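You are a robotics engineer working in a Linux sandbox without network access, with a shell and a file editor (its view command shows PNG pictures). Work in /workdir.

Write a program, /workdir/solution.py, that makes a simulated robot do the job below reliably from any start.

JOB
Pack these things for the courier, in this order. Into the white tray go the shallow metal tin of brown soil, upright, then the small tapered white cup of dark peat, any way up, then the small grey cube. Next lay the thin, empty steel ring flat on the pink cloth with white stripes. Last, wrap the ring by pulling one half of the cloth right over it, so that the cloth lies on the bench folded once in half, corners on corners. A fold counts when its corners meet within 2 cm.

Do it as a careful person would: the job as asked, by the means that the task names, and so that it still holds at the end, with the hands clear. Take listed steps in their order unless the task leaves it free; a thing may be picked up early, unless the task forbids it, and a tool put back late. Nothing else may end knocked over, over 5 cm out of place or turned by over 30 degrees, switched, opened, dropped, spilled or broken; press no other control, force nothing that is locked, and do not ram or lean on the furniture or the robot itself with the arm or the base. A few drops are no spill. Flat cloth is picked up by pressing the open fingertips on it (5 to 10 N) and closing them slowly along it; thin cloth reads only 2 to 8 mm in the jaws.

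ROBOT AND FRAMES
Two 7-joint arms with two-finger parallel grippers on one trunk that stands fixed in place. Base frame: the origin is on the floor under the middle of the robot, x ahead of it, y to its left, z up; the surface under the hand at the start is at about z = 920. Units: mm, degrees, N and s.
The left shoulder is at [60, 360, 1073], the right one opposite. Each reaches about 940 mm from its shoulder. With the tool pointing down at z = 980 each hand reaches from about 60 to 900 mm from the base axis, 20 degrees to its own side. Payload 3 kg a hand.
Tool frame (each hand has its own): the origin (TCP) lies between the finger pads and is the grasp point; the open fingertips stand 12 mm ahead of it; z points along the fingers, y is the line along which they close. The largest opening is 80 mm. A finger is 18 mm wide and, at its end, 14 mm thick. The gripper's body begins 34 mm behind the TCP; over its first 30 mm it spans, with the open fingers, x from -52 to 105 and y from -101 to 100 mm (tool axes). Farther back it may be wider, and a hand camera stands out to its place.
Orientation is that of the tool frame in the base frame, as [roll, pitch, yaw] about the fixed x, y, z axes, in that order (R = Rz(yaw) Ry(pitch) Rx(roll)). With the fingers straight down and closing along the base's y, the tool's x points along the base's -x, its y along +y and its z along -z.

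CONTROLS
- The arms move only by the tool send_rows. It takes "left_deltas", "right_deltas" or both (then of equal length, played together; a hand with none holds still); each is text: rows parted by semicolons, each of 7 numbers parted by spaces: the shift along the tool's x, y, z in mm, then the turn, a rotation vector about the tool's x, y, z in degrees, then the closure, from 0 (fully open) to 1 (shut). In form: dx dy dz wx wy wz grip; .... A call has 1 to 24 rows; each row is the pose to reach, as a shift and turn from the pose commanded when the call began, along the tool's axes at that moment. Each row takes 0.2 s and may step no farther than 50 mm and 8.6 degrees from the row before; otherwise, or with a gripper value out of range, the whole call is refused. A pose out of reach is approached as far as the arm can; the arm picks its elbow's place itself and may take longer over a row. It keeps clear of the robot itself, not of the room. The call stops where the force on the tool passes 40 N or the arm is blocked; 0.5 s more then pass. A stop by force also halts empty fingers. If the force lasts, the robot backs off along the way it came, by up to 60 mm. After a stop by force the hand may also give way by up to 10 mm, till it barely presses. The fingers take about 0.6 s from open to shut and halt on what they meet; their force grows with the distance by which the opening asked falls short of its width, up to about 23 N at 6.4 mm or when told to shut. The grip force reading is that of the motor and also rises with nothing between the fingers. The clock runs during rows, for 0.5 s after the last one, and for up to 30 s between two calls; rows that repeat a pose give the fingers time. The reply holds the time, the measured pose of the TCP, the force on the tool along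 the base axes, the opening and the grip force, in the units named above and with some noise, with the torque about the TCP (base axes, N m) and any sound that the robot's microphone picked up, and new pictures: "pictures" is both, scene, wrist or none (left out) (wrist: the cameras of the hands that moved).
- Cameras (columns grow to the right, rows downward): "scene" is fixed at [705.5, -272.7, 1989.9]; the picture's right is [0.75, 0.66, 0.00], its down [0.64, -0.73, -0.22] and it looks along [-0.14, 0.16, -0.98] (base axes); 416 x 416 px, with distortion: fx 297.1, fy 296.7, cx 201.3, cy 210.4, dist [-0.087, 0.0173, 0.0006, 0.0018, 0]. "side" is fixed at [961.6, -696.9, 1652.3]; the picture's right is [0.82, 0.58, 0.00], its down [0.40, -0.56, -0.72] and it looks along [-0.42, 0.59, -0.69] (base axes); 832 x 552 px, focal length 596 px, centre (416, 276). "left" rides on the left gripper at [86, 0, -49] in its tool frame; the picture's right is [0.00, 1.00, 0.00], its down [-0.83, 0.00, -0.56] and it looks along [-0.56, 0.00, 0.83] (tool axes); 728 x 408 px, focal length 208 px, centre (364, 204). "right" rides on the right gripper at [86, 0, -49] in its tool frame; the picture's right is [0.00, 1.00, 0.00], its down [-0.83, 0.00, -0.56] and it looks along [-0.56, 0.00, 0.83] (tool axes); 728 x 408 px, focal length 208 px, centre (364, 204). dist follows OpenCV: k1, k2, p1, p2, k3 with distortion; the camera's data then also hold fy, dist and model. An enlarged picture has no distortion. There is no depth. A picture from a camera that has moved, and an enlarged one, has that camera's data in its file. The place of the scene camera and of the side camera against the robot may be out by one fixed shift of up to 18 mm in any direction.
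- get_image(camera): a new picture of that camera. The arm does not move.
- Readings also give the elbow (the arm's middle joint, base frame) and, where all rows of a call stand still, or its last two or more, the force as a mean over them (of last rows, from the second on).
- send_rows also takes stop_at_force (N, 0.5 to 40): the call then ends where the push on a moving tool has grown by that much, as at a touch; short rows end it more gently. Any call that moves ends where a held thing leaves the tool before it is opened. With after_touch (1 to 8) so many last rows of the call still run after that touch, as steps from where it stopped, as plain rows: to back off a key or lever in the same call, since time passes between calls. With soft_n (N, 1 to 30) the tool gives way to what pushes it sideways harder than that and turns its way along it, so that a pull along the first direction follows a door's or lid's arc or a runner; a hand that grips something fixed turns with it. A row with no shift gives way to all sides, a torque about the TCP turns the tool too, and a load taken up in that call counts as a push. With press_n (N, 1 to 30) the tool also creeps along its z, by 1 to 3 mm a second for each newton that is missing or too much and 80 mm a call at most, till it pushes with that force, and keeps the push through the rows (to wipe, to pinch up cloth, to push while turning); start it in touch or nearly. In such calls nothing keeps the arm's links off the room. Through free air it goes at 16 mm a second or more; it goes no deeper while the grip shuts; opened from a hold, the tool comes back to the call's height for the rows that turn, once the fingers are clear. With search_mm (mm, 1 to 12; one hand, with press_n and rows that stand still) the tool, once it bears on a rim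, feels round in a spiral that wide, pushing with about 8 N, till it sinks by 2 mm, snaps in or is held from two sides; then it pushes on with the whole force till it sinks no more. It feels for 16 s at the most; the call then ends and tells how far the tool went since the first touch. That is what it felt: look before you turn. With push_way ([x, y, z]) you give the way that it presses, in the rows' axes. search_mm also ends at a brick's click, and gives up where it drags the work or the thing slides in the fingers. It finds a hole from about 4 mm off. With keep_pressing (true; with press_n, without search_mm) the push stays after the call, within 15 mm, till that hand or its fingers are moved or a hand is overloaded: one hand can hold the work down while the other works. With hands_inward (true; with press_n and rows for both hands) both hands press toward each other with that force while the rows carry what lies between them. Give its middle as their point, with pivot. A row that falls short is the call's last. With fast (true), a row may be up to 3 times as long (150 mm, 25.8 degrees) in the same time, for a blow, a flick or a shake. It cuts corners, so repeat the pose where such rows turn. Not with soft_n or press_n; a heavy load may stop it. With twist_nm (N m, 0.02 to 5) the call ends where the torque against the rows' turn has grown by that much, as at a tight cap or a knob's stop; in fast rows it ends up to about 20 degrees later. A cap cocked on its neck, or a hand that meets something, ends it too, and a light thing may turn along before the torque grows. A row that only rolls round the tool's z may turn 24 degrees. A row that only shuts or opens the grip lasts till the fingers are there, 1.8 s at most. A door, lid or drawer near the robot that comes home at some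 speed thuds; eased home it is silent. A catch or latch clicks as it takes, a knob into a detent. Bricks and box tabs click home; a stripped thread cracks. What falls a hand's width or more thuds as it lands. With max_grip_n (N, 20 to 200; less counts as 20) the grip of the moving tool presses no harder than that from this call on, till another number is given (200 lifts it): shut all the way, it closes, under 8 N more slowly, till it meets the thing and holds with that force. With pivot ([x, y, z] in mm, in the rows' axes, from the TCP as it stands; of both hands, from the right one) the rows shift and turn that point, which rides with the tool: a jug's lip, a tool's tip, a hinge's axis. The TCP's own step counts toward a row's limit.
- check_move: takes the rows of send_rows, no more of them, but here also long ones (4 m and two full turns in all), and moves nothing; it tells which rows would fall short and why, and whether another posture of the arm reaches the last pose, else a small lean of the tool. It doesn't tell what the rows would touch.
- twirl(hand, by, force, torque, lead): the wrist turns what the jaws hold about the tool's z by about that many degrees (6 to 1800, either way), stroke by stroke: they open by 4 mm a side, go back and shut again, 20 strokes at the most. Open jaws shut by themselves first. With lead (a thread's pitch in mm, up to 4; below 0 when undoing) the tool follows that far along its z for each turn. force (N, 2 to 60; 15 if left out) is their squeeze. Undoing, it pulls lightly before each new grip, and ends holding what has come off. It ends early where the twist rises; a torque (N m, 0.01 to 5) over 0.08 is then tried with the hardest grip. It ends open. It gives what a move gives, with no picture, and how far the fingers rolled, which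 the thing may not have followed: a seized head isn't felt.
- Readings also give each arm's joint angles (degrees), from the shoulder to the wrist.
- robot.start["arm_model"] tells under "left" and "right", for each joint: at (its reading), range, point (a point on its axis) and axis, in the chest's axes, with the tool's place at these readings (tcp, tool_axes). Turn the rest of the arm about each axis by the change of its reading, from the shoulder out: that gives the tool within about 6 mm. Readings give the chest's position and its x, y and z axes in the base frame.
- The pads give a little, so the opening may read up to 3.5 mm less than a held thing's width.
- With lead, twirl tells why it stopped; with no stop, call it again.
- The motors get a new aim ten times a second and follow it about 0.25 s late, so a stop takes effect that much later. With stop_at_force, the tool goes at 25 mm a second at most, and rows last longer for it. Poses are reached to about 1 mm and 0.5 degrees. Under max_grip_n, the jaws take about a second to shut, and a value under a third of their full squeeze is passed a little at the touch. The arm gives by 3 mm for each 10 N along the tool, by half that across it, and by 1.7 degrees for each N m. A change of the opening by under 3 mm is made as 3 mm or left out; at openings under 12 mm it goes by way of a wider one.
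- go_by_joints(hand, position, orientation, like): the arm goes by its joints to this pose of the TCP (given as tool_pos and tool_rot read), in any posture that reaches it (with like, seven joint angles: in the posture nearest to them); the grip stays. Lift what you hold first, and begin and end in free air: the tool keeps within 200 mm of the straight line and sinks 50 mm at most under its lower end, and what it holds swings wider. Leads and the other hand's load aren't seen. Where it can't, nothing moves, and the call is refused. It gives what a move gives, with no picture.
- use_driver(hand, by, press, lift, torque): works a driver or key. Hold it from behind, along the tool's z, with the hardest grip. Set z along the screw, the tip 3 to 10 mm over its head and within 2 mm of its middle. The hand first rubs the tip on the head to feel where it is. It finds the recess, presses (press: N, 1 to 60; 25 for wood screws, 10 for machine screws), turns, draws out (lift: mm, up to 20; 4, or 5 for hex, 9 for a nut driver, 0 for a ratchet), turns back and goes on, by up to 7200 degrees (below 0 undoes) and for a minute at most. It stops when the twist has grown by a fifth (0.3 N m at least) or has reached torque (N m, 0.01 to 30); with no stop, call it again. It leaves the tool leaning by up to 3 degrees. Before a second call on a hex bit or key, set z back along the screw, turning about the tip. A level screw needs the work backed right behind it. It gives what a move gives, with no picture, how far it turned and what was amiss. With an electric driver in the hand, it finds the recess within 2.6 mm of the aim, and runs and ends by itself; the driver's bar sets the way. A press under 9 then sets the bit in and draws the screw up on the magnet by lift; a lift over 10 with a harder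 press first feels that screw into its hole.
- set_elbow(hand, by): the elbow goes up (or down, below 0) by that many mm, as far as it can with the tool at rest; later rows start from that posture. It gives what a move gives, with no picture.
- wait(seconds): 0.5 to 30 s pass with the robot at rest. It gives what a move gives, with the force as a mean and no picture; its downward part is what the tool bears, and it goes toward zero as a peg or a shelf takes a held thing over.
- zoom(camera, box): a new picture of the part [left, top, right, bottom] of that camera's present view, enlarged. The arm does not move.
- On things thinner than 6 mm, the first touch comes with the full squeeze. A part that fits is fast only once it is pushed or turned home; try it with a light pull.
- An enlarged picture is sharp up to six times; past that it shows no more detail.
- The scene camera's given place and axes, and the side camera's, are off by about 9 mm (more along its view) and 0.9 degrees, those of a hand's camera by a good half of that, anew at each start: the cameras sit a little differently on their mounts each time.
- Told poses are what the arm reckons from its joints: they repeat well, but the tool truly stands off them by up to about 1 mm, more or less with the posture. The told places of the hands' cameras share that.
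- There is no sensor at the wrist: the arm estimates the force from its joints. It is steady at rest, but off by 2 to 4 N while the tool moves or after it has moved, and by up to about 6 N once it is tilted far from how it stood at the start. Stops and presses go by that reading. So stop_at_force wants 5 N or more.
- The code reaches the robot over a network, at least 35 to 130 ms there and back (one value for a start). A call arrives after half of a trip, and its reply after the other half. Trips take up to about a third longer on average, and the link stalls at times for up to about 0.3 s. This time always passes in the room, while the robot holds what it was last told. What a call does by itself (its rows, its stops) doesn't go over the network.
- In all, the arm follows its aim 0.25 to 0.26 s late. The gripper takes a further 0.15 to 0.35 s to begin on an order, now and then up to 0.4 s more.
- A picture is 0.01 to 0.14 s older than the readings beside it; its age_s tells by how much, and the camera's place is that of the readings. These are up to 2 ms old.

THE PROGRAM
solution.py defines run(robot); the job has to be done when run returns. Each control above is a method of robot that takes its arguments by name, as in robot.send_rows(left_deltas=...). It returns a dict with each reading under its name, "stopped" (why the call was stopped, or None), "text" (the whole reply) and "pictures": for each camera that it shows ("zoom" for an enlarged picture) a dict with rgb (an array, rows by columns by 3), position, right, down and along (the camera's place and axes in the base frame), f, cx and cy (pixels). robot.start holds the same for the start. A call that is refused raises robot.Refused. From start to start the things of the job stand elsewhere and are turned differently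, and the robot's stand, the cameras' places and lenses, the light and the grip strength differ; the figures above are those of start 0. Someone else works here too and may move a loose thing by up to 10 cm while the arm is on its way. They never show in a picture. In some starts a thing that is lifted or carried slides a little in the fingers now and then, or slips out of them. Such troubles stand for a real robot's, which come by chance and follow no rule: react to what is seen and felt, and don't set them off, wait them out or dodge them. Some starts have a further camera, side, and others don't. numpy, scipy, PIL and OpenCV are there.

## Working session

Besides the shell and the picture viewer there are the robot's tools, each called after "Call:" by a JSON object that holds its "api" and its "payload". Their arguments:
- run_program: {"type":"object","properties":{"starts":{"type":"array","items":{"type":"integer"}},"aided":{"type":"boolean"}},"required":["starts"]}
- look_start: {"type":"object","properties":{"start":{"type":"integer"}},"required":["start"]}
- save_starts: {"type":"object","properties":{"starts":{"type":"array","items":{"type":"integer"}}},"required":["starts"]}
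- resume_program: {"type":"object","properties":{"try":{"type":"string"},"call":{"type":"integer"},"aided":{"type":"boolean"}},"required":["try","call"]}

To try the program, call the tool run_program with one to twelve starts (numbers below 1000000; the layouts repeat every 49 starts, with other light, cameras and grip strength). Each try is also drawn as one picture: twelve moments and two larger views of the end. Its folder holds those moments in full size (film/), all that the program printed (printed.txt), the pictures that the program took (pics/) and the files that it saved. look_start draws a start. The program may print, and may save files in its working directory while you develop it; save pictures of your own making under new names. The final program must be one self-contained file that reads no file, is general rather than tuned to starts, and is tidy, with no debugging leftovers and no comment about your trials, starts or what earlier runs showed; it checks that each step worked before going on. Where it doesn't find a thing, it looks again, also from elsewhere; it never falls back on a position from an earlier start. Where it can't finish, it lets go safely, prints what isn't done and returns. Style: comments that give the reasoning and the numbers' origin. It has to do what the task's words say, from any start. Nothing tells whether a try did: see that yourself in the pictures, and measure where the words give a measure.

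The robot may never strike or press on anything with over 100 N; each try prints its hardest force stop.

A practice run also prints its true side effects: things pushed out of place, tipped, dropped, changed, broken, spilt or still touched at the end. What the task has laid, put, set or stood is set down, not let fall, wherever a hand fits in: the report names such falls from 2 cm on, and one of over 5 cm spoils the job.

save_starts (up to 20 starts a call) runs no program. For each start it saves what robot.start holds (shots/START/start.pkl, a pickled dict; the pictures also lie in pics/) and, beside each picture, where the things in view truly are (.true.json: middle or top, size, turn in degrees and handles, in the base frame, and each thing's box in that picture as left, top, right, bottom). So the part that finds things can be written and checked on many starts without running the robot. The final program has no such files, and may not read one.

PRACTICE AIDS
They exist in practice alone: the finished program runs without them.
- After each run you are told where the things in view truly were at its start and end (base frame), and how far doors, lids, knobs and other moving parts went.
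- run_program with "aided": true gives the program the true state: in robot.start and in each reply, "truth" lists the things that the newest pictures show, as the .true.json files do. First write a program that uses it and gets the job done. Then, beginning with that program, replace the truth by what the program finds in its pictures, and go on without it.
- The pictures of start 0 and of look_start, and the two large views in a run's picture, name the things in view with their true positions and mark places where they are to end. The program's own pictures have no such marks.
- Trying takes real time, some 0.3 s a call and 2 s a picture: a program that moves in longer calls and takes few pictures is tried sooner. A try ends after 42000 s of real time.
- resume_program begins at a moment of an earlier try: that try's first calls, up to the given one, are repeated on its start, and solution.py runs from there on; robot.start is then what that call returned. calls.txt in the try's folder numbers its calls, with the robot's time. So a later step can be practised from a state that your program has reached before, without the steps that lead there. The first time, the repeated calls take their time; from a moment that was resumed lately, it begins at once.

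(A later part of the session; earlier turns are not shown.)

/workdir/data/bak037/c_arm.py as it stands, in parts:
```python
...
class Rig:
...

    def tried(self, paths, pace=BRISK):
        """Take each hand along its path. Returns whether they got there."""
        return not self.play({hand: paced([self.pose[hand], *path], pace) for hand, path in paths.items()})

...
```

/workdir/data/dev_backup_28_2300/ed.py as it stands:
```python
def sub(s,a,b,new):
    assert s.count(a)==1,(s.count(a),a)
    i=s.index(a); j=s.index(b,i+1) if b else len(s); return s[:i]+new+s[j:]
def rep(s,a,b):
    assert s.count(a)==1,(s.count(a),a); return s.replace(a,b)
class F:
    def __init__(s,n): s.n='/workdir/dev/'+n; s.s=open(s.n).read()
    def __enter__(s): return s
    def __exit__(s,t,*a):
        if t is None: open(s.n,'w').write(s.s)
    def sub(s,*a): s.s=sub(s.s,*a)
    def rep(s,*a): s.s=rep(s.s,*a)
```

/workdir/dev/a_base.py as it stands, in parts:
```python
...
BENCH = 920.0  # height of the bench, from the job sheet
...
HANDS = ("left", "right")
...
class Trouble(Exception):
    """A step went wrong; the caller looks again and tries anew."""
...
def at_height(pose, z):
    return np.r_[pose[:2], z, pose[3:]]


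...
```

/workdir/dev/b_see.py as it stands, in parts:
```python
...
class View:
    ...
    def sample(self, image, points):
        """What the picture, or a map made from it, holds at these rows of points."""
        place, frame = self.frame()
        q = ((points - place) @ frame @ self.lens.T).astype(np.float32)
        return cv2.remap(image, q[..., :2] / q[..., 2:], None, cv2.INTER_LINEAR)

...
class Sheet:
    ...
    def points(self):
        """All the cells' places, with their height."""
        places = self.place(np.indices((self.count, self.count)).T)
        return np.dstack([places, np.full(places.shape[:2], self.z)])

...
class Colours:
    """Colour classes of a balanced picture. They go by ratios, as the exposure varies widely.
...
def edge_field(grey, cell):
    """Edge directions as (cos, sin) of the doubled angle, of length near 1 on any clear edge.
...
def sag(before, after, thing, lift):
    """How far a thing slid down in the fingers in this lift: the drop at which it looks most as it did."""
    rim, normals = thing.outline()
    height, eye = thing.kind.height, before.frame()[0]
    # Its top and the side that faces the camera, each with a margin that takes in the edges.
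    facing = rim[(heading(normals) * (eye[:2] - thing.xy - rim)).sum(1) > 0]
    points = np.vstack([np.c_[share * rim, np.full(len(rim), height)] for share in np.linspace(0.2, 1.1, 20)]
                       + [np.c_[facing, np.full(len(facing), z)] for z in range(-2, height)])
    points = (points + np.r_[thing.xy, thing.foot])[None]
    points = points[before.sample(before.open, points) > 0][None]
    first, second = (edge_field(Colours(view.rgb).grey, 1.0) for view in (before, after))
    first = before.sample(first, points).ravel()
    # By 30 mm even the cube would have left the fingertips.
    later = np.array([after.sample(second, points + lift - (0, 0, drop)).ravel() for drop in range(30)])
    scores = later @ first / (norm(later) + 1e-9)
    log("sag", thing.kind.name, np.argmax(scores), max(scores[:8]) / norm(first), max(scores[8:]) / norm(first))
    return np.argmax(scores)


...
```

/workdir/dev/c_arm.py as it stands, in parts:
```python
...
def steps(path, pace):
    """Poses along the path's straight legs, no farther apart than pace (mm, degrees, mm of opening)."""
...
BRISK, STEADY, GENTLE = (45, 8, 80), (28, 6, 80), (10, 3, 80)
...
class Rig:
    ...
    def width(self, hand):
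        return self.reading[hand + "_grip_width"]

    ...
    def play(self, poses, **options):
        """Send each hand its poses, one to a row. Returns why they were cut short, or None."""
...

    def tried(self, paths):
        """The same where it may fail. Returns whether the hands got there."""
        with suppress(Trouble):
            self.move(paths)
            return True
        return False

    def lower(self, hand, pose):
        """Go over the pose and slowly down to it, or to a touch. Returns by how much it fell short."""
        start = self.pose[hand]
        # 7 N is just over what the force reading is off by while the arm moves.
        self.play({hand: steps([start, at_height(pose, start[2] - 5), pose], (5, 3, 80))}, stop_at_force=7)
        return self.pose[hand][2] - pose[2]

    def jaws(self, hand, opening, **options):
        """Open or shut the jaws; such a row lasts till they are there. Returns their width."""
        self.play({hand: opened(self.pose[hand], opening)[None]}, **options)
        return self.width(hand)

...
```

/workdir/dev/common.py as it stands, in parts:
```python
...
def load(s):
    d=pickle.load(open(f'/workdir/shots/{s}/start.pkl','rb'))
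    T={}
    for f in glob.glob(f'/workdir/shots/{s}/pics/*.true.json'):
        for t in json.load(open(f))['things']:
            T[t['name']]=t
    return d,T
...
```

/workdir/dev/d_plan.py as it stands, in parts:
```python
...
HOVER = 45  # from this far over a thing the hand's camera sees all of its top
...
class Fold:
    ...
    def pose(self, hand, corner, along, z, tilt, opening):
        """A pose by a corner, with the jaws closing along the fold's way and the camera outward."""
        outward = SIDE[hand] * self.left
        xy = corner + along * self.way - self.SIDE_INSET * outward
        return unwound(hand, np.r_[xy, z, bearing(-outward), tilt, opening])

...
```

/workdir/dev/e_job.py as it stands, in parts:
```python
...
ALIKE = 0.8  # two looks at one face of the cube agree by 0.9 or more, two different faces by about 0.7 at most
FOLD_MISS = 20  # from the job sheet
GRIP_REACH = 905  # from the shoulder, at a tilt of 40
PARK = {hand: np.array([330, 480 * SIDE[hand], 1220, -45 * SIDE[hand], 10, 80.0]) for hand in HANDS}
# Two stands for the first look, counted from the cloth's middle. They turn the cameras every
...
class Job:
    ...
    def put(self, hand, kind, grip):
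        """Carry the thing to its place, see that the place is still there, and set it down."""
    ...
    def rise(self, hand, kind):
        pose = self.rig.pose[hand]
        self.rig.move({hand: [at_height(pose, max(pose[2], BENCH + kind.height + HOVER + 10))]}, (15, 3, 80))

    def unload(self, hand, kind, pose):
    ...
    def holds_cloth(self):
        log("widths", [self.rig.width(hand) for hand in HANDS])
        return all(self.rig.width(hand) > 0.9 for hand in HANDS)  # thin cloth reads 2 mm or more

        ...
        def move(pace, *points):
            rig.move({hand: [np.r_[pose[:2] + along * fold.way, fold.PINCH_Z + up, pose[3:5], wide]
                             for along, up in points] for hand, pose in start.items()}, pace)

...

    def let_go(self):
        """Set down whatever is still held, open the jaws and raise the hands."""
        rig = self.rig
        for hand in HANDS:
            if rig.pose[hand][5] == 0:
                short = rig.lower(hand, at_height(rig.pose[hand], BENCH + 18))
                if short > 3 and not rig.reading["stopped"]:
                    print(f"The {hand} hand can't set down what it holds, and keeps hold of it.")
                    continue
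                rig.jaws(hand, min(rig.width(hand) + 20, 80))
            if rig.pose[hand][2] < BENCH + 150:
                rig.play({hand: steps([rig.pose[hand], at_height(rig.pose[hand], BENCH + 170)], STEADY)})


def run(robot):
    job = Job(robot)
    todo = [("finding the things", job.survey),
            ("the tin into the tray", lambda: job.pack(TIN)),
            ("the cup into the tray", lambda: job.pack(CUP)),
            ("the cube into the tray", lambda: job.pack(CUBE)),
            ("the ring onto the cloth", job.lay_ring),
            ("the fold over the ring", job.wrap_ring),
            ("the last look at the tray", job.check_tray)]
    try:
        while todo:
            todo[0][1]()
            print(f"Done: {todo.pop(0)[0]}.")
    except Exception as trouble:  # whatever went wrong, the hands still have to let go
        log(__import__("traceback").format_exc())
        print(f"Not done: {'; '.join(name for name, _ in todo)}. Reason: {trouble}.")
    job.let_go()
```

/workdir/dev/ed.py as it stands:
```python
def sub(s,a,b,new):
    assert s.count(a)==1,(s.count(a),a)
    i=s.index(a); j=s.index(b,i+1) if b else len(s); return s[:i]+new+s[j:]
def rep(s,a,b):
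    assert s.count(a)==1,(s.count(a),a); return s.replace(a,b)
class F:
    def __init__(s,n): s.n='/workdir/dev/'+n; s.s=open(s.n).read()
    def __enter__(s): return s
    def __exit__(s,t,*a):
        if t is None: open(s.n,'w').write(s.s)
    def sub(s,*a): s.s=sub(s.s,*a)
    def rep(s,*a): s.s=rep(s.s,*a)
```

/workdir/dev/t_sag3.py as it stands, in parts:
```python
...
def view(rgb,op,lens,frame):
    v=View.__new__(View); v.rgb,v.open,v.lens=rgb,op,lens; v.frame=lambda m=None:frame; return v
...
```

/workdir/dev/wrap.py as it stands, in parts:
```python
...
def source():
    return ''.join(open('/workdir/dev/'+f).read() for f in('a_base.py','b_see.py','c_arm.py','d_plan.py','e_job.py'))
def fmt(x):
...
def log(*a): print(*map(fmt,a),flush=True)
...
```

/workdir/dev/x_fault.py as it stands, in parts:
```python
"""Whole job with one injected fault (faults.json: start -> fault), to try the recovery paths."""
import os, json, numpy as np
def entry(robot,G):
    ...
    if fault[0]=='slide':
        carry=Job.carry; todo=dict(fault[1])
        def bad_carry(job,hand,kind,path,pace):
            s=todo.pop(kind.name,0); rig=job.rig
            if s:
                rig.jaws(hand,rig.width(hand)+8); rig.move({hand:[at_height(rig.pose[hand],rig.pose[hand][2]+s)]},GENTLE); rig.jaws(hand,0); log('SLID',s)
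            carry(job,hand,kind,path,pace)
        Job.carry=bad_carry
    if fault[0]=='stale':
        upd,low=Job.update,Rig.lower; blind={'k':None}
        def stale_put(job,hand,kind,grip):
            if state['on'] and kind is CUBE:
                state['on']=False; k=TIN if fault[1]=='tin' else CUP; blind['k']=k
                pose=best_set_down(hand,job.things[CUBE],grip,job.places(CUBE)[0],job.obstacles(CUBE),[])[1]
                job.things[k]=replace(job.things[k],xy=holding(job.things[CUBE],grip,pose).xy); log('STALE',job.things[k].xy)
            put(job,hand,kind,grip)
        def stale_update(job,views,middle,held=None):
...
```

```bash
cd /workdir/dev; PYTHONPATH=. python - <<'E'
from ed import F
with F('b_see.py') as f:
    f.rep('''    points = points[before.sample(before.open, points) > 0][None]
    first, second = (edge_field(Colours(view.rgb).grey, 1.0) for view in (before, after))
    first = before.sample(first, points).ravel()
    # By 30 mm even the cube would have left the fingertips.
    later = np.array([after.sample(second, points + lift - (0, 0, drop)).ravel() for drop in range(30)])
''','''    shown = before.sample(before.open, points) > 0
    first, second = (edge_field(Colours(view.rgb).grey, 1.0) for view in (before, after))
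    first = before.sample(first, points)[shown].ravel()
    # By 30 mm even the cube would have left the fingertips.
    later = np.array([after.sample(second, points + lift - (0, 0, drop))[shown].ravel() for drop in range(30)])
''')
with F('c_arm.py') as f:
    f.rep('''    def tried(self, paths):''','''    def tried(self, paths, pace=BRISK):''')
    f.rep('''            self.move(paths)
            return True''','''            self.move(paths, pace)
            return True''')
with F('e_job.py') as f:
    f.rep('''        self.rig.move({hand: [at_height(pose, max(pose[2], BENCH + kind.height + HOVER + 10))]}, (15, 3, 80))
''','''        path, pace = [at_height(pose, max(pose[2], BENCH + kind.height + HOVER + 10))], (15, 3, 80)
        if not self.rig.tried({hand: path}, pace):  # one slip may stop two calls
            self.rig.move({hand: path}, pace)
''')
    f.sub('''    def let_go(self):''','''def run(robot)''','''    def let_go(self):
        """Set down whatever is still held, open the jaws and raise the hands. Returns whether both are free."""
        rig, free = self.rig, True
        for hand in HANDS:
            if rig.pose[hand][5] == 0 and rig.width(hand) > EMPTY:
                short = rig.lower(hand, at_height(rig.pose[hand], BENCH + 18))
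                if short > 3 and not rig.reading["stopped"]:
                    print(f"The {hand} hand can't set down what it holds, and keeps hold of it.")
                    free = False
                    continue
                rig.jaws(hand, min(rig.width(hand) + 20, 80), max_grip_n=200)
            rig.load[hand] = None
            if rig.pose[hand][2] < BENCH + 150:
                rig.play({hand: steps([rig.pose[hand], at_height(rig.pose[hand], BENCH + 170)], STEADY)})
        return free


''')
    f.rep('''rig.width(hand) > 0.9 for hand in HANDS)  # thin cloth reads 2 mm or more''','''rig.width(hand) > EMPTY for hand in HANDS)''')
    f.rep('''FOLD_MISS = 20  # from the job sheet
''','''FOLD_MISS = 20  # from the job sheet
EMPTY = 0.9  # jaws that have shut on nothing read less than this; thin cloth reads 2 mm or more
''')
    f.sub('''    try:
        while todo:''',None,'''    repeated = None
    while todo:
        name, step = todo[0]
        try:
            step()
        except Exception as trouble:  # whatever went wrong, the hands still have to let go
            log(__import__("traceback").format_exc())
            # Each step begins by looking, so it can be begun once more from whatever state is left.
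            if not job.let_go() or not isinstance(trouble, Trouble) or name == repeated:
                print(f"Not done: {'; '.join(name for name, _ in todo)}. Reason: {trouble}.")
                return
            print(f"Beginning again with {name}: {trouble}.")
            repeated = name
        else:
            print(f"Done: {todo.pop(0)[0]}.")
    job.let_go()
''')
E
python wrap.py; python t_sag3.py 058 | cut -c1-150; sed -n '/^class Cloth/,$p' b_see.py
```

```text
frozen
tin 0>0(0.80/0.23) 0>0(0.89/0.25) 0>0(0.85/0.09) 0>0(0.77/0.19) 0>0(0.89/0.23) 0>0(0.94/0.26) 0>0(0.87/0.19) 5>4(0.83/0.44) 11>15(0.51/0.57) 12>12(0.2
cup -1>0(0.63/0.25) -1>0(0.68/0.12) 0>0(0.86/0.38) 0>0(0.76/0.20) 0>0(0.58/0.22) 0>0(0.80/0.19) 0>0(0.62/0.19) 5>5(0.70/0.38) 11>10(0.48/0.60) 12>12(0
cube -1>0(0.70/0.08) 0>0(0.89/0.43) 0>0(0.76/0.50) 0>0(0.88/0.35) 0>0(0.88/0.03) 0>0(0.87/0.40) 1>1(0.80/0.08) 5>5(0.78/0.41) 10>10(0.49/0.74) 13>13(0
ring 0>0(0.47/0.14) 0>0(0.39/0.18) 0>0(0.46/0.25) 0>0(0.38/0.18) 0>0(0.64/0.22) 5>5(0.52/0.32) 10>10(0.35/0.59) 11>11(0.47/0.51) 12>14(0.16/0.46)
0.03933882713317871
class Cloth:
    """The cloth as it lay open: its corners, and its pink pattern, which no glare can add to."""
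    SEARCH = 30  # half of the stripes' spacing

    def __init__(self, views, near):
        self.pink = pink_corners(views, near)
        if self.pink is None:
            raise Trouble("the cloth is not to be seen")
        self.sheet = sheet = Sheet(self.pink.mean(0), 330, CLOTH_TOP, 1.0)
        self.pattern = pinkness(views, sheet)
        # A white stripe may run along an edge. Its median width is taken, as a glare spoils parts of it.
        hem = sheet.places(cloth_patch(views, sheet)[0] & ~pink_body(views, sheet))
        self.corners = self.pink.copy()
        for ends in ([0, 1], [1, 2], [2, 3], [3, 0]):
            a, b = self.pink[ends]
            outward, along = ((hem - a) @ spin(bearing(b - a) - 90)).T
            counts = np.histogram(along[abs(outward) < 25], 10, (0, norm(b - a)))[0]
            self.corners[ends] += np.median(counts) / (norm(b - a) / 10) * heading(bearing(b - a) - 90)
        self.middle = self.corners.mean(0)
        self.sides = norm(self.corners - np.roll(self.corners, 1, 0))

    def bulge(self, views, place, outward):
        """The edges are wavy: how far the one that should pass through this place lies beyond it."""
        reach = pink_reach(views, place, outward, 18)  # the width of a finger
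        hem = ((self.corners - self.pink) @ outward).max()
        return 0.0 if reach is None else np.clip(reach + hem, -12, 12)

    def shift(self, views, place, half=60):
        """How far the cloth round this place has moved since; None if that can't be told."""
        now = pinkness(views, Sheet(place, half, CLOTH_TOP, 1.0))
        size = len(now) + 2 * self.SEARCH
        then = cv2.getRectSubPix(self.pattern, (size, size), tuple(map(float, place - self.sheet.origin[:2])))
        scores = cv2.matchTemplate(then, now, cv2.TM_CCORR) / (abs(now).sum() + 1)
        best = self.SEARCH - np.argwhere(scores > scores.max() - 0.01)[:, ::-1]
        log("  cloth shift", place, scores.max(), best.mean(0), np.ptp(best, axis=0))
        # A score of 0.7 is 85 % of the cells alike. With an edge out of sight the peak is a long ridge.
        clear = scores.max() > 0.7 and np.ptp(best, axis=0).max() < 15 and abs(best).max() < self.SEARCH
        return best.mean(0) if clear else None


def find_clutter(views, known):
    """Bags, bungs and the like (up to 30 mm high), and wooden things (the stamp: 80 mm)."""
    def patch(height, test):
        sheet = Sheet(AREA_MIDDLE, AREA_HALF, BENCH + height, 4.0)
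        passed, seen = agreed(views, sheet, test)
        apart = np.all([near(sheet.points() - [0, 0, height]) > 25 for near in known], 0)
        # A glare lies elsewhere in each view, so only real things pass in nearly all of them.
        return sheet, sheet.grown(sheet.shrunk((passed >= 0.8 * seen) & (seen > 2) & apart, 4), 10)

    return [Clutter(*patch(10, lambda colours: colours.warm | (colours.grey > 160) & ~colours.pink), 30),
            Clutter(*patch(50, lambda colours: colours.warm), 80)]


def find_rail(views):
    """Fit the rail so that the rays along the border of its blue just graze it."""
    sheet = Sheet(AREA_MIDDLE + [200, 0], AREA_HALF + 300, BENCH + 20, 6.0)
    passed, seen = agreed(views, sheet, lambda colours: colours.blue | (colours.grey > 170))
    blue = agreed(views, sheet, lambda colours: colours.blue)[0]
    # The sockets on it are white. The fit starts from the blue patch that all views agree on.
    patch = largest(sheet.shrunk((passed == seen) & (blue >= 2), 6))
    if patch.sum() * sheet.cell ** 2 < 100 * 100:
        return None
    places = sheet.places(patch)
    starts, ways = [], []
    for view in views:
        mask = largest(cv2.morphologyEx(Colours(view.rgb).blue.astype(np.uint8), cv2.MORPH_OPEN, np.ones((3, 3))))
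        if mask.sum() > 2000:
            pixels = cv2.findContours(mask.astype(np.uint8), cv2.RETR_EXTERNAL, cv2.CHAIN_APPROX_NONE)[0][0][::3, 0]
            pixels = pixels[view.open[pixels[:, 1], pixels[:, 0]] > 0]
            place, frame = view.frame()
            ways.append(np.c_[pixels, np.ones(len(pixels))] @ np.linalg.inv(view.lens).T @ frame.T)
            starts.append(np.tile(place, (len(pixels), 1)))
    starts, ways = np.vstack(starts)[:, None], np.vstack(ways)[:, None]
    heights = BENCH + np.linspace(0, Rail.HEIGHT, 14)[:, None]
    rays = starts + ways * (heights - starts[..., 2:]) / ways[..., 2:]
    rays = rays[(ways[:, 0, 2] < 0) & (norm(rays[:, 0, :2]) < 1300)]

    def misses(x):
        return Rail(x[:2], x[2]).gap(rays).min(1).clip(-60, 60)

    def guess(yaw):
        along, across = ((places @ spin(yaw)).T)
        near_side = np.percentile(across, 1 if across.mean() > 0 else 99)
        return np.r_[spin(yaw) @ [np.percentile(along, 0.5), near_side + np.sign(across.mean()) * Rail.FOOT], yaw]

    def best(tries, scale):
        x = min(tries, key=lambda x: np.minimum(abs(misses(x)), 25).sum())
        return least_squares(misses, x, loss="cauchy", f_scale=scale, x_scale=[1, 1, 0.2]).x

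    x = best(map(guess, range(-90, 90, 4)), 10)
    # A socket or an arm may cut the patch short, so the end is sought all along the line.
    x = best((x + np.r_[along * heading(x[2]), 0] for along in range(-900, 301, 15)), 10)
    x = best([x], 2)
    return Rail(x[:2], x[2])
```

```bash
cd /workdir/dev; PYTHONPATH=. python - <<'E'
from ed import F
with F('x_fault.py') as f:
    f.rep('''    if fault[0]=='stale':''','''    if fault[0]=='escape':
        unload,check=Job.unload,Job.check_fold; left=set(fault[1]); boom=[]
        def esc_put(job,hand,kind,grip):
            if kind.name in left: left.remove(kind.name); boom.append(1); raise Trouble('injected')
            put(job,hand,kind,grip)
        def esc_unload(job,*a):
            if boom: boom.pop(); raise Trouble('injected escape')
            unload(job,*a)
        def esc_check(job,fold):
            check(job,fold)
            if 'fold' in left: left.remove('fold'); raise Trouble('injected alarm')
        Job.put,Job.unload,Job.check_fold=esc_put,esc_unload,esc_check
    if fault[0]=='stale':''')
import json
S=lambda *a:["slide",dict(zip(("tin","cup","cube","ring"),a))]
json.dump({"83":S(0,0,15,0),"65":S(0,0,20,0),"52":["escape",["tin","cube","fold"]],"61":["escape",["cup","ring"]],"84":["escape",["ring","fold"]],"70":S(13,0,16,0)},open('faults.json','w'))
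E
python wrap.py
```

```text
frozen
```

Call:
{"api": "run_program", "payload": {"starts": [83,65,52,61,84,70], "aided": true}}

```text
start 83: the program ran to its end; ended at 176 s after 124 calls; force stops 0; side effects: none; picture: runs/059_start83/film.png
truly, at the start (base frame, mm): wet soil tin middle [330.0, 265.0, 934.0], turned -75.0 degrees; sample tray middle [535.0, 146.0, 935.0], turned -83.0 degrees; peat crucible middle [322.0, 100.0, 940.0], turned -177.0 degrees; test mortar cube middle [341.0, 503.0, 945.0], turned 84.0 degrees; specimen ring middle [732.0, 19.0, 930.0], turned 86.0 degrees; dish cloth middle [511.0, -121.0, 921.0], its own corners [[355.0, 37.0, 921.0], [353.0, -265.0, 921.0], [657.0, -274.0, 921.0], [659.0, 29.0, 921.0]], 100% lying open; island right side top [600.0, -50.0, 920.0], turned -90.0 degrees; rubber bung middle [713.0, 240.0, 934.0], turned -90.0 degrees
truly, at the end (base frame, mm): wet soil tin middle [504.0, 131.0, 938.0], turned -76.0 degrees; sample tray middle [535.0, 146.0, 935.0], turned -83.0 degrees; peat crucible middle [570.0, 126.0, 944.0], turned -147.0 degrees; test mortar cube middle [550.0, 189.0, 949.0], turned 19.0 degrees; specimen ring middle [543.0, -118.0, 931.0], turned 86.0 degrees; dish cloth middle [573.0, -122.0, 925.0], its own corners [[656.0, 26.0, 929.0], [641.0, -270.0, 924.0], [644.0, -272.0, 921.0], [646.0, 30.0, 921.0]], 51% lying open; island right side top [600.0, -50.0, 920.0], turned -90.0 degrees; rubber bung middle [713.0, 240.0, 934.0], turned -90.0 degrees; red clay sample bag middle [870.0, 180.0, 929.0]
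truly, parts that move: core cabinet left drawer slides from 0 (shut) to 360 (open) mm: 0 at the start, 0 to 0 on the way, 0 at the end; core cabinet right drawer slides from 0 (shut) to 360 (open) mm: 0 at the start, 0 to 0 on the way, 0 at the end
ok Done: finding the things.
 Done: the tin into the tray.
 Done: the cup into the tray.
 Done: the cube into the tray.
 Done: the ring onto the cloth.
 Done: the fold over the ring.
 Done: the last look at the tray.

start 65: the program ran to its end; ended at 177 s after 123 calls; force stops 0; side effects: none; picture: runs/059_start65/film.png
truly, at the start (base frame, mm): wet soil tin middle [704.0, 205.0, 934.0], turned 40.0 degrees; sample tray middle [715.0, 12.0, 935.0], turned -47.0 degrees; peat crucible middle [579.0, 120.0, 940.0], turned 12.0 degrees; test mortar cube middle [705.0, 374.0, 945.0], turned -64.0 degrees; specimen ring middle [677.0, -226.0, 930.0], turned -21.0 degrees; dish cloth middle [452.0, -129.0, 921.0], its own corners [[455.0, 94.0, 921.0], [239.0, -119.0, 921.0], [448.0, -339.0, 921.0], [664.0, -127.0, 921.0]], 100% lying open; island right side top [566.0, -141.0, 920.0], turned -135.0 degrees; rubber stamp middle [750.0, -424.0, 959.0], turned -45.0 degrees
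truly, at the end (base frame, mm): wet soil tin middle [687.0, -11.0, 938.0], turned 39.0 degrees; sample tray middle [715.0, 12.0, 935.0], turned -47.0 degrees; peat crucible middle [719.0, 48.0, 944.0], turned 85.0 degrees; test mortar cube middle [765.0, -9.0, 949.0], turned -34.0 degrees; specimen ring middle [430.0, -101.0, 931.0], turned -21.0 degrees; dish cloth middle [405.0, -77.0, 925.0], its own corners [[466.0, 85.0, 921.0], [249.0, -125.0, 921.0], [248.0, -121.0, 928.0], [471.0, 77.0, 925.0]], 50% lying open; island right side top [566.0, -141.0, 920.0], turned -135.0 degrees; rubber bung middle [872.0, -37.0, 934.0], turned -135.0 degrees
truly, parts that move: core cabinet left drawer slides from 0 (shut) to 360 (open) mm: 0 at the start, 0 to 0 on the way, 0 at the end; core cabinet right drawer slides from 0 (shut) to 360 (open) mm: 0 at the start, 0 to 0 on the way, 0 at the end
ok Done: finding the things.
 Done: the tin into the tray.
 Done: the cup into the tray.
 Done: the cube into the tray.
 Done: the ring onto the cloth.
 Done: the fold over the ring.
 Done: the last look at the tray.

start 52: the program ran to its end; ended at 192 s after 152 calls; force stops 0; side effects: none; picture: runs/059_start52/film.png
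truly, at the start (base frame, mm): wet soil tin middle [355.0, 73.0, 934.0], turned 78.0 degrees; sample tray middle [579.0, 181.0, 935.0], turned -177.0 degrees; peat crucible middle [333.0, 209.0, 940.0], turned 0.0 degrees; test mortar cube middle [488.0, 39.0, 945.0], turned -164.0 degrees; specimen ring middle [711.0, -220.0, 930.0], turned -102.0 degrees; dish cloth middle [511.0, -171.0, 921.0], its own corners [[355.0, -12.0, 921.0], [353.0, -315.0, 921.0], [657.0, -323.0, 921.0], [659.0, -21.0, 921.0]], 100% lying open; island right side top [600.0, -100.0, 920.0], turned -90.0 degrees; rubber bung middle [740.0, 190.0, 934.0], turned -90.0 degrees
truly, at the end (base frame, mm): wet soil tin middle [568.0, 145.0, 938.0], turned 48.0 degrees; sample tray middle [579.0, 181.0, 935.0], turned -177.0 degrees; peat crucible middle [551.0, 213.0, 944.0], turned 0.0 degrees; test mortar cube middle [627.0, 196.0, 949.0], turned -88.0 degrees; specimen ring middle [541.0, -167.0, 931.0], turned -103.0 degrees; dish cloth middle [572.0, -171.0, 925.0], its own corners [[651.0, -21.0, 926.0], [642.0, -316.0, 924.0], [646.0, -319.0, 921.0], [645.0, -18.0, 921.0]], 51% lying open; island right side top [600.0, -100.0, 920.0], turned -90.0 degrees
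truly, parts that move: core cabinet left drawer slides from 0 (shut) to 360 (open) mm: 0 at the start, 0 to 0 on the way, 0 at the end; core cabinet right drawer slides from 0 (shut) to 360 (open) mm: 0 at the start, 0 to 0 on the way, 0 at the end
ok Done: finding the things.
 Trying again: injected.
 Done: the tin into the tray.
 Done: the cup into the tray.
 Trying again: injected.
 Done: the cube into the tray.
 Done: the ring onto the cloth.
 Not done: the fold over the ring; the last look at the tray. Reason: the cloth no longer lies open and flat.

start 61: the program ran to its end; ended at 182 s after 145 calls; force stops 0; side effects: none; picture: runs/059_start61/film.png
truly, at the start (base frame, mm): wet soil tin middle [581.0, 191.0, 934.0], turned 154.0 degrees; sample tray middle [760.0, 75.0, 935.0], turned 135.0 degrees; peat crucible middle [496.0, 105.0, 940.0], turned 100.0 degrees; test mortar cube middle [662.0, 325.0, 945.0], turned -38.0 degrees; specimen ring middle [545.0, -333.0, 930.0], turned -16.0 degrees; dish cloth middle [452.0, -129.0, 921.0], its own corners [[455.0, 94.0, 921.0], [239.0, -119.0, 921.0], [448.0, -339.0, 921.0], [664.0, -127.0, 921.0]], 100% lying open; island right side top [566.0, -141.0, 920.0], turned -135.0 degrees; rubber stamp middle [750.0, -424.0, 959.0], turned -45.0 degrees; red clay sample bag middle [920.0, -170.0, 929.0]; rubber bung middle [851.0, -16.0, 934.0], turned -135.0 degrees; index card middle [820.0, -551.0, 921.0], turned -45.0 degrees
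truly, at the end (base frame, mm): wet soil tin middle [734.0, 56.0, 938.0], turned -160.0 degrees; sample tray middle [760.0, 75.0, 935.0], turned 135.0 degrees; peat crucible middle [764.0, 116.0, 944.0], turned 176.0 degrees; test mortar cube middle [803.0, 48.0, 949.0], turned -38.0 degrees; specimen ring middle [428.0, -149.0, 931.0], turned -18.0 degrees; dish cloth middle [406.0, -174.0, 925.0], its own corners [[243.0, -113.0, 925.0], [249.0, -111.0, 921.0], [458.0, -330.0, 921.0], [453.0, -328.0, 924.0]], 50% lying open; island right side top [566.0, -141.0, 920.0], turned -135.0 degrees; rubber bung middle [851.0, -16.0, 934.0], turned -135.0 degrees
truly, parts that move: core cabinet left drawer slides from 0 (shut) to 360 (open) mm: 0 at the start, 0 to 0 on the way, 0 at the end
ok Done: finding the things.
 Done: the tin into the tray.
 Trying again: injected.
 Done: the cup into the tray.
 Done: the cube into the tray.
 Trying again: injected.
 Done: the ring onto the cloth.
 Done: the fold over the ring.
 Done: the last look at the tray.

start 84: the program ran to its end; ended at 177 s after 138 calls; force stops 0; side effects: none; picture: runs/059_start84/film.png
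truly, at the start (base frame, mm): wet soil tin middle [624.0, 247.0, 934.0], turned 125.0 degrees; sample tray middle [731.0, 112.0, 935.0], turned -143.0 degrees; peat crucible middle [561.0, 177.0, 940.0], turned 179.0 degrees; test mortar cube middle [724.0, 321.0, 945.0], turned 85.0 degrees; specimen ring middle [713.0, -243.0, 930.0], turned -10.0 degrees; dish cloth middle [523.0, -58.0, 921.0], its own corners [[525.0, 164.0, 921.0], [310.0, -48.0, 921.0], [519.0, -269.0, 921.0], [734.0, -57.0, 921.0]], 100% lying open; island right side top [636.0, -71.0, 920.0], turned -135.0 degrees; rubber stamp middle [820.0, -354.0, 959.0], turned -45.0 degrees
truly, at the end (base frame, mm): wet soil tin middle [742.0, 76.0, 938.0], turned 65.0 degrees; sample tray middle [731.0, 112.0, 935.0], turned -143.0 degrees; peat crucible middle [691.0, 125.0, 944.0], turned 165.0 degrees; test mortar cube middle [763.0, 152.0, 949.0], turned 131.0 degrees; specimen ring middle [500.0, -27.0, 931.0], turned -11.0 degrees; dish cloth middle [474.0, -7.0, 925.0], its own corners [[534.0, 155.0, 921.0], [318.0, -57.0, 921.0], [317.0, -52.0, 929.0], [537.0, 149.0, 925.0]], 51% lying open; island right side top [636.0, -71.0, 920.0], turned -135.0 degrees
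truly, parts that move: core cabinet left drawer slides from 0 (shut) to 360 (open) mm: 0 at the start, 0 to 0 on the way, 0 at the end; core cabinet right drawer slides from 0 (shut) to 360 (open) mm: 0 at the start, 0 to 0 on the way, 0 at the end
ok Done: finding the things.
 Done: the tin into the tray.
 Done: the cup into the tray.
 Done: the cube into the tray.
 Trying again: injected.
 Done: the ring onto the cloth.
 Not done: the fold over the ring; the last look at the tray. Reason: the cloth no longer lies open and flat.

start 70: the program ran to its end; ended at 187 s after 133 calls; force stops 0; side effects: none; picture: runs/059_start70/film.png
truly, at the start (base frame, mm): wet soil tin middle [377.0, 262.0, 934.0], turned -156.0 degrees; sample tray middle [539.0, 69.0, 935.0], turned 75.0 degrees; peat crucible middle [370.0, 46.0, 940.0], turned 150.0 degrees; test mortar cube middle [367.0, 371.0, 945.0], turned -29.0 degrees; specimen ring middle [844.0, -150.0, 930.0], turned -63.0 degrees; dish cloth middle [561.0, -221.0, 921.0], its own corners [[405.0, -63.0, 921.0], [403.0, -365.0, 921.0], [707.0, -374.0, 921.0], [709.0, -71.0, 921.0]], 100% lying open; island right side top [650.0, -150.0, 920.0], turned -90.0 degrees; rubber bung middle [766.0, 140.0, 934.0], turned -90.0 degrees
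truly, at the end (base frame, mm): wet soil tin middle [567.0, 49.0, 938.0], turned 159.0 degrees; sample tray middle [539.0, 69.0, 935.0], turned 75.0 degrees; peat crucible middle [497.0, 52.0, 944.0], turned 165.0 degrees; test mortar cube middle [537.0, 117.0, 949.0], turned -99.0 degrees; specimen ring middle [525.0, -218.0, 931.0], turned -67.0 degrees; dish cloth middle [490.0, -222.0, 925.0], its own corners [[417.0, -64.0, 921.0], [417.0, -367.0, 921.0], [416.0, -370.0, 930.0], [418.0, -72.0, 924.0]], 51% lying open; island right side top [650.0, -150.0, 920.0], turned -90.0 degrees; rubber bung middle [766.0, 140.0, 934.0], turned -90.0 degrees; red clay sample bag middle [920.0, 80.0, 929.0]
truly, parts that move: core cabinet left drawer slides from 0 (shut) to 360 (open) mm: 0 at the start, 0 to 0 on the way, 0 at the end; core cabinet right drawer slides from 0 (shut) to 360 (open) mm: 0 at the start, 0 to 0 on the way, 0 at the end
ok Done: finding the things.
 Done: the tin into the tray.
 Done: the cup into the tray.
 Done: the cube into the tray.
 Done: the ring onto the cloth.
 Done: the fold over the ring.
 Done: the last look at the tray.
```

```bash
cd /workdir; for s in 83 65 52 61 84 70; do echo == $s; grep "^sag\|^SLID\|^Gripping\|^Begin" runs/059_start$s/log.txt | cut -c1-40 | tr '\n' '|'; echo; done; sed -i "s/if not idx or not K or not any(.*/if not idx or not K or not any(l.startswith('  over') for l in L): continue/" dev/t_bias.py; python dev/t_bias.py | grep "^5[789]" | sort -k4,5
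```

```text
== 83
sag tin 0 0.92 0.24|sag cup 0 0.80 0.22|SLID 15|sag cube 16 -0.04 0.58|Gripping anew: the cube has slid down in|sag cube 0 0.91 0.42|sag ring 0 0.40 0.10|
== 65
sag tin 0 0.83 0.20|sag cup 0 0.69 0.31|SLID 20|sag cube 12 0.20 0.58|Gripping anew: the cube has slid down in|sag cube 0 0.86 -0.00|sag ring 0 0.49 0.20|
== 52
sag tin 0 0.80 0.16|Beginning again with the tin into the tr|sag tin 0 0.86 0.18|sag cup 0 0.81 0.27|sag cube 0 0.89 0.35|Beginning again with the cube into the t|sag cube 0 0.89 0.33|sag ring 0 0.31 0.13|Beginning again with the fold over the r|
== 61
sag tin 0 0.82 0.11|sag cup 0 0.69 0.17|Beginning again with the cup into the tr|sag cup 2 0.65 0.19|sag cube 0 0.81 0.46|sag ring 0 0.55 0.19|Beginning again with the ring onto the c|sag ring 0 0.55 0.16|
== 84
sag tin 0 0.86 0.18|sag cup 0 0.62 0.15|sag cube 0 0.89 0.39|sag ring 0 0.59 0.23|Beginning again with the ring onto the c|sag ring 0 0.60 0.24|Beginning again with the fold over the r|
== 70
SLID 13|sag tin 13 0.52 0.80|Gripping anew: the tin has slid down in |sag tin 0 0.83 0.34|sag cup 0 0.78 0.18|SLID 16|sag cube 17 0.35 0.65|Gripping anew: the cube has slid down in|sag cube 0 0.88 0.26|sag ring 1 0.40 0.20|
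57 63/ 1 [-10.   0.] [-7. -3.  4.  5. -3.  5.]
57 68/ 1 [-10.   0.] [-8. -4.  3.  0. -1.  6.]
57 76/ 2 [-10.   0.] [  1. -11.   2.  -4.   7.   7.]
58 57/ 1 [-10.   0.] [-7. -3.  3.  5. -4.  9.]
58 63/ 1 [-10.   0.] [-4. -6.  3.  2.  0.  5.]
58 76/ 1 [-10.   0.] [-8. -4.  4.  4. -1.  5.]
59 70/ 1 [-10.   0.] [-1. -8.  3.  1.  3.  9.]
58 65/ 1 [-7.  7.] [-6. -5.  3.  2. -1.  6.]
58 84/ 1 [-7.  7.] [-9. -1.  4.  4. -3.  7.]
59 65/ 1 [-7.  7.] [-9. -2.  4.  4. -2.  7.]
59 84/ 1 [-7.  7.] [-6. -2.  4.  4. -3.  8.]
57 53/ 1 [-7. -7.] [ 6.  2.  1.  0. -6.  4.]
57 87/ 1 [-7. -7.] [ 6. -0.  4. -7. -3.  9.]
58 60/ 1 [-7. -7.] [ 5.  2.  1.  1. -5.  3.]
59 61/ 1 [-7. -7.] [ 8.  2.  2.  2. -3.  3.]
57 50/ 1 [10. -0.] [12. -7.  8. -3.  0.  3.]
58 50/ 1 [10. -0.] [12. -7.  8. -4.  1.  2.]
59 52/ 1 [10. -0.] [ 6. -3.  5. -4. -3.  3.]
59 83/ 1 [10. -0.] [10. -5.  7. -1. -2.  3.]
```

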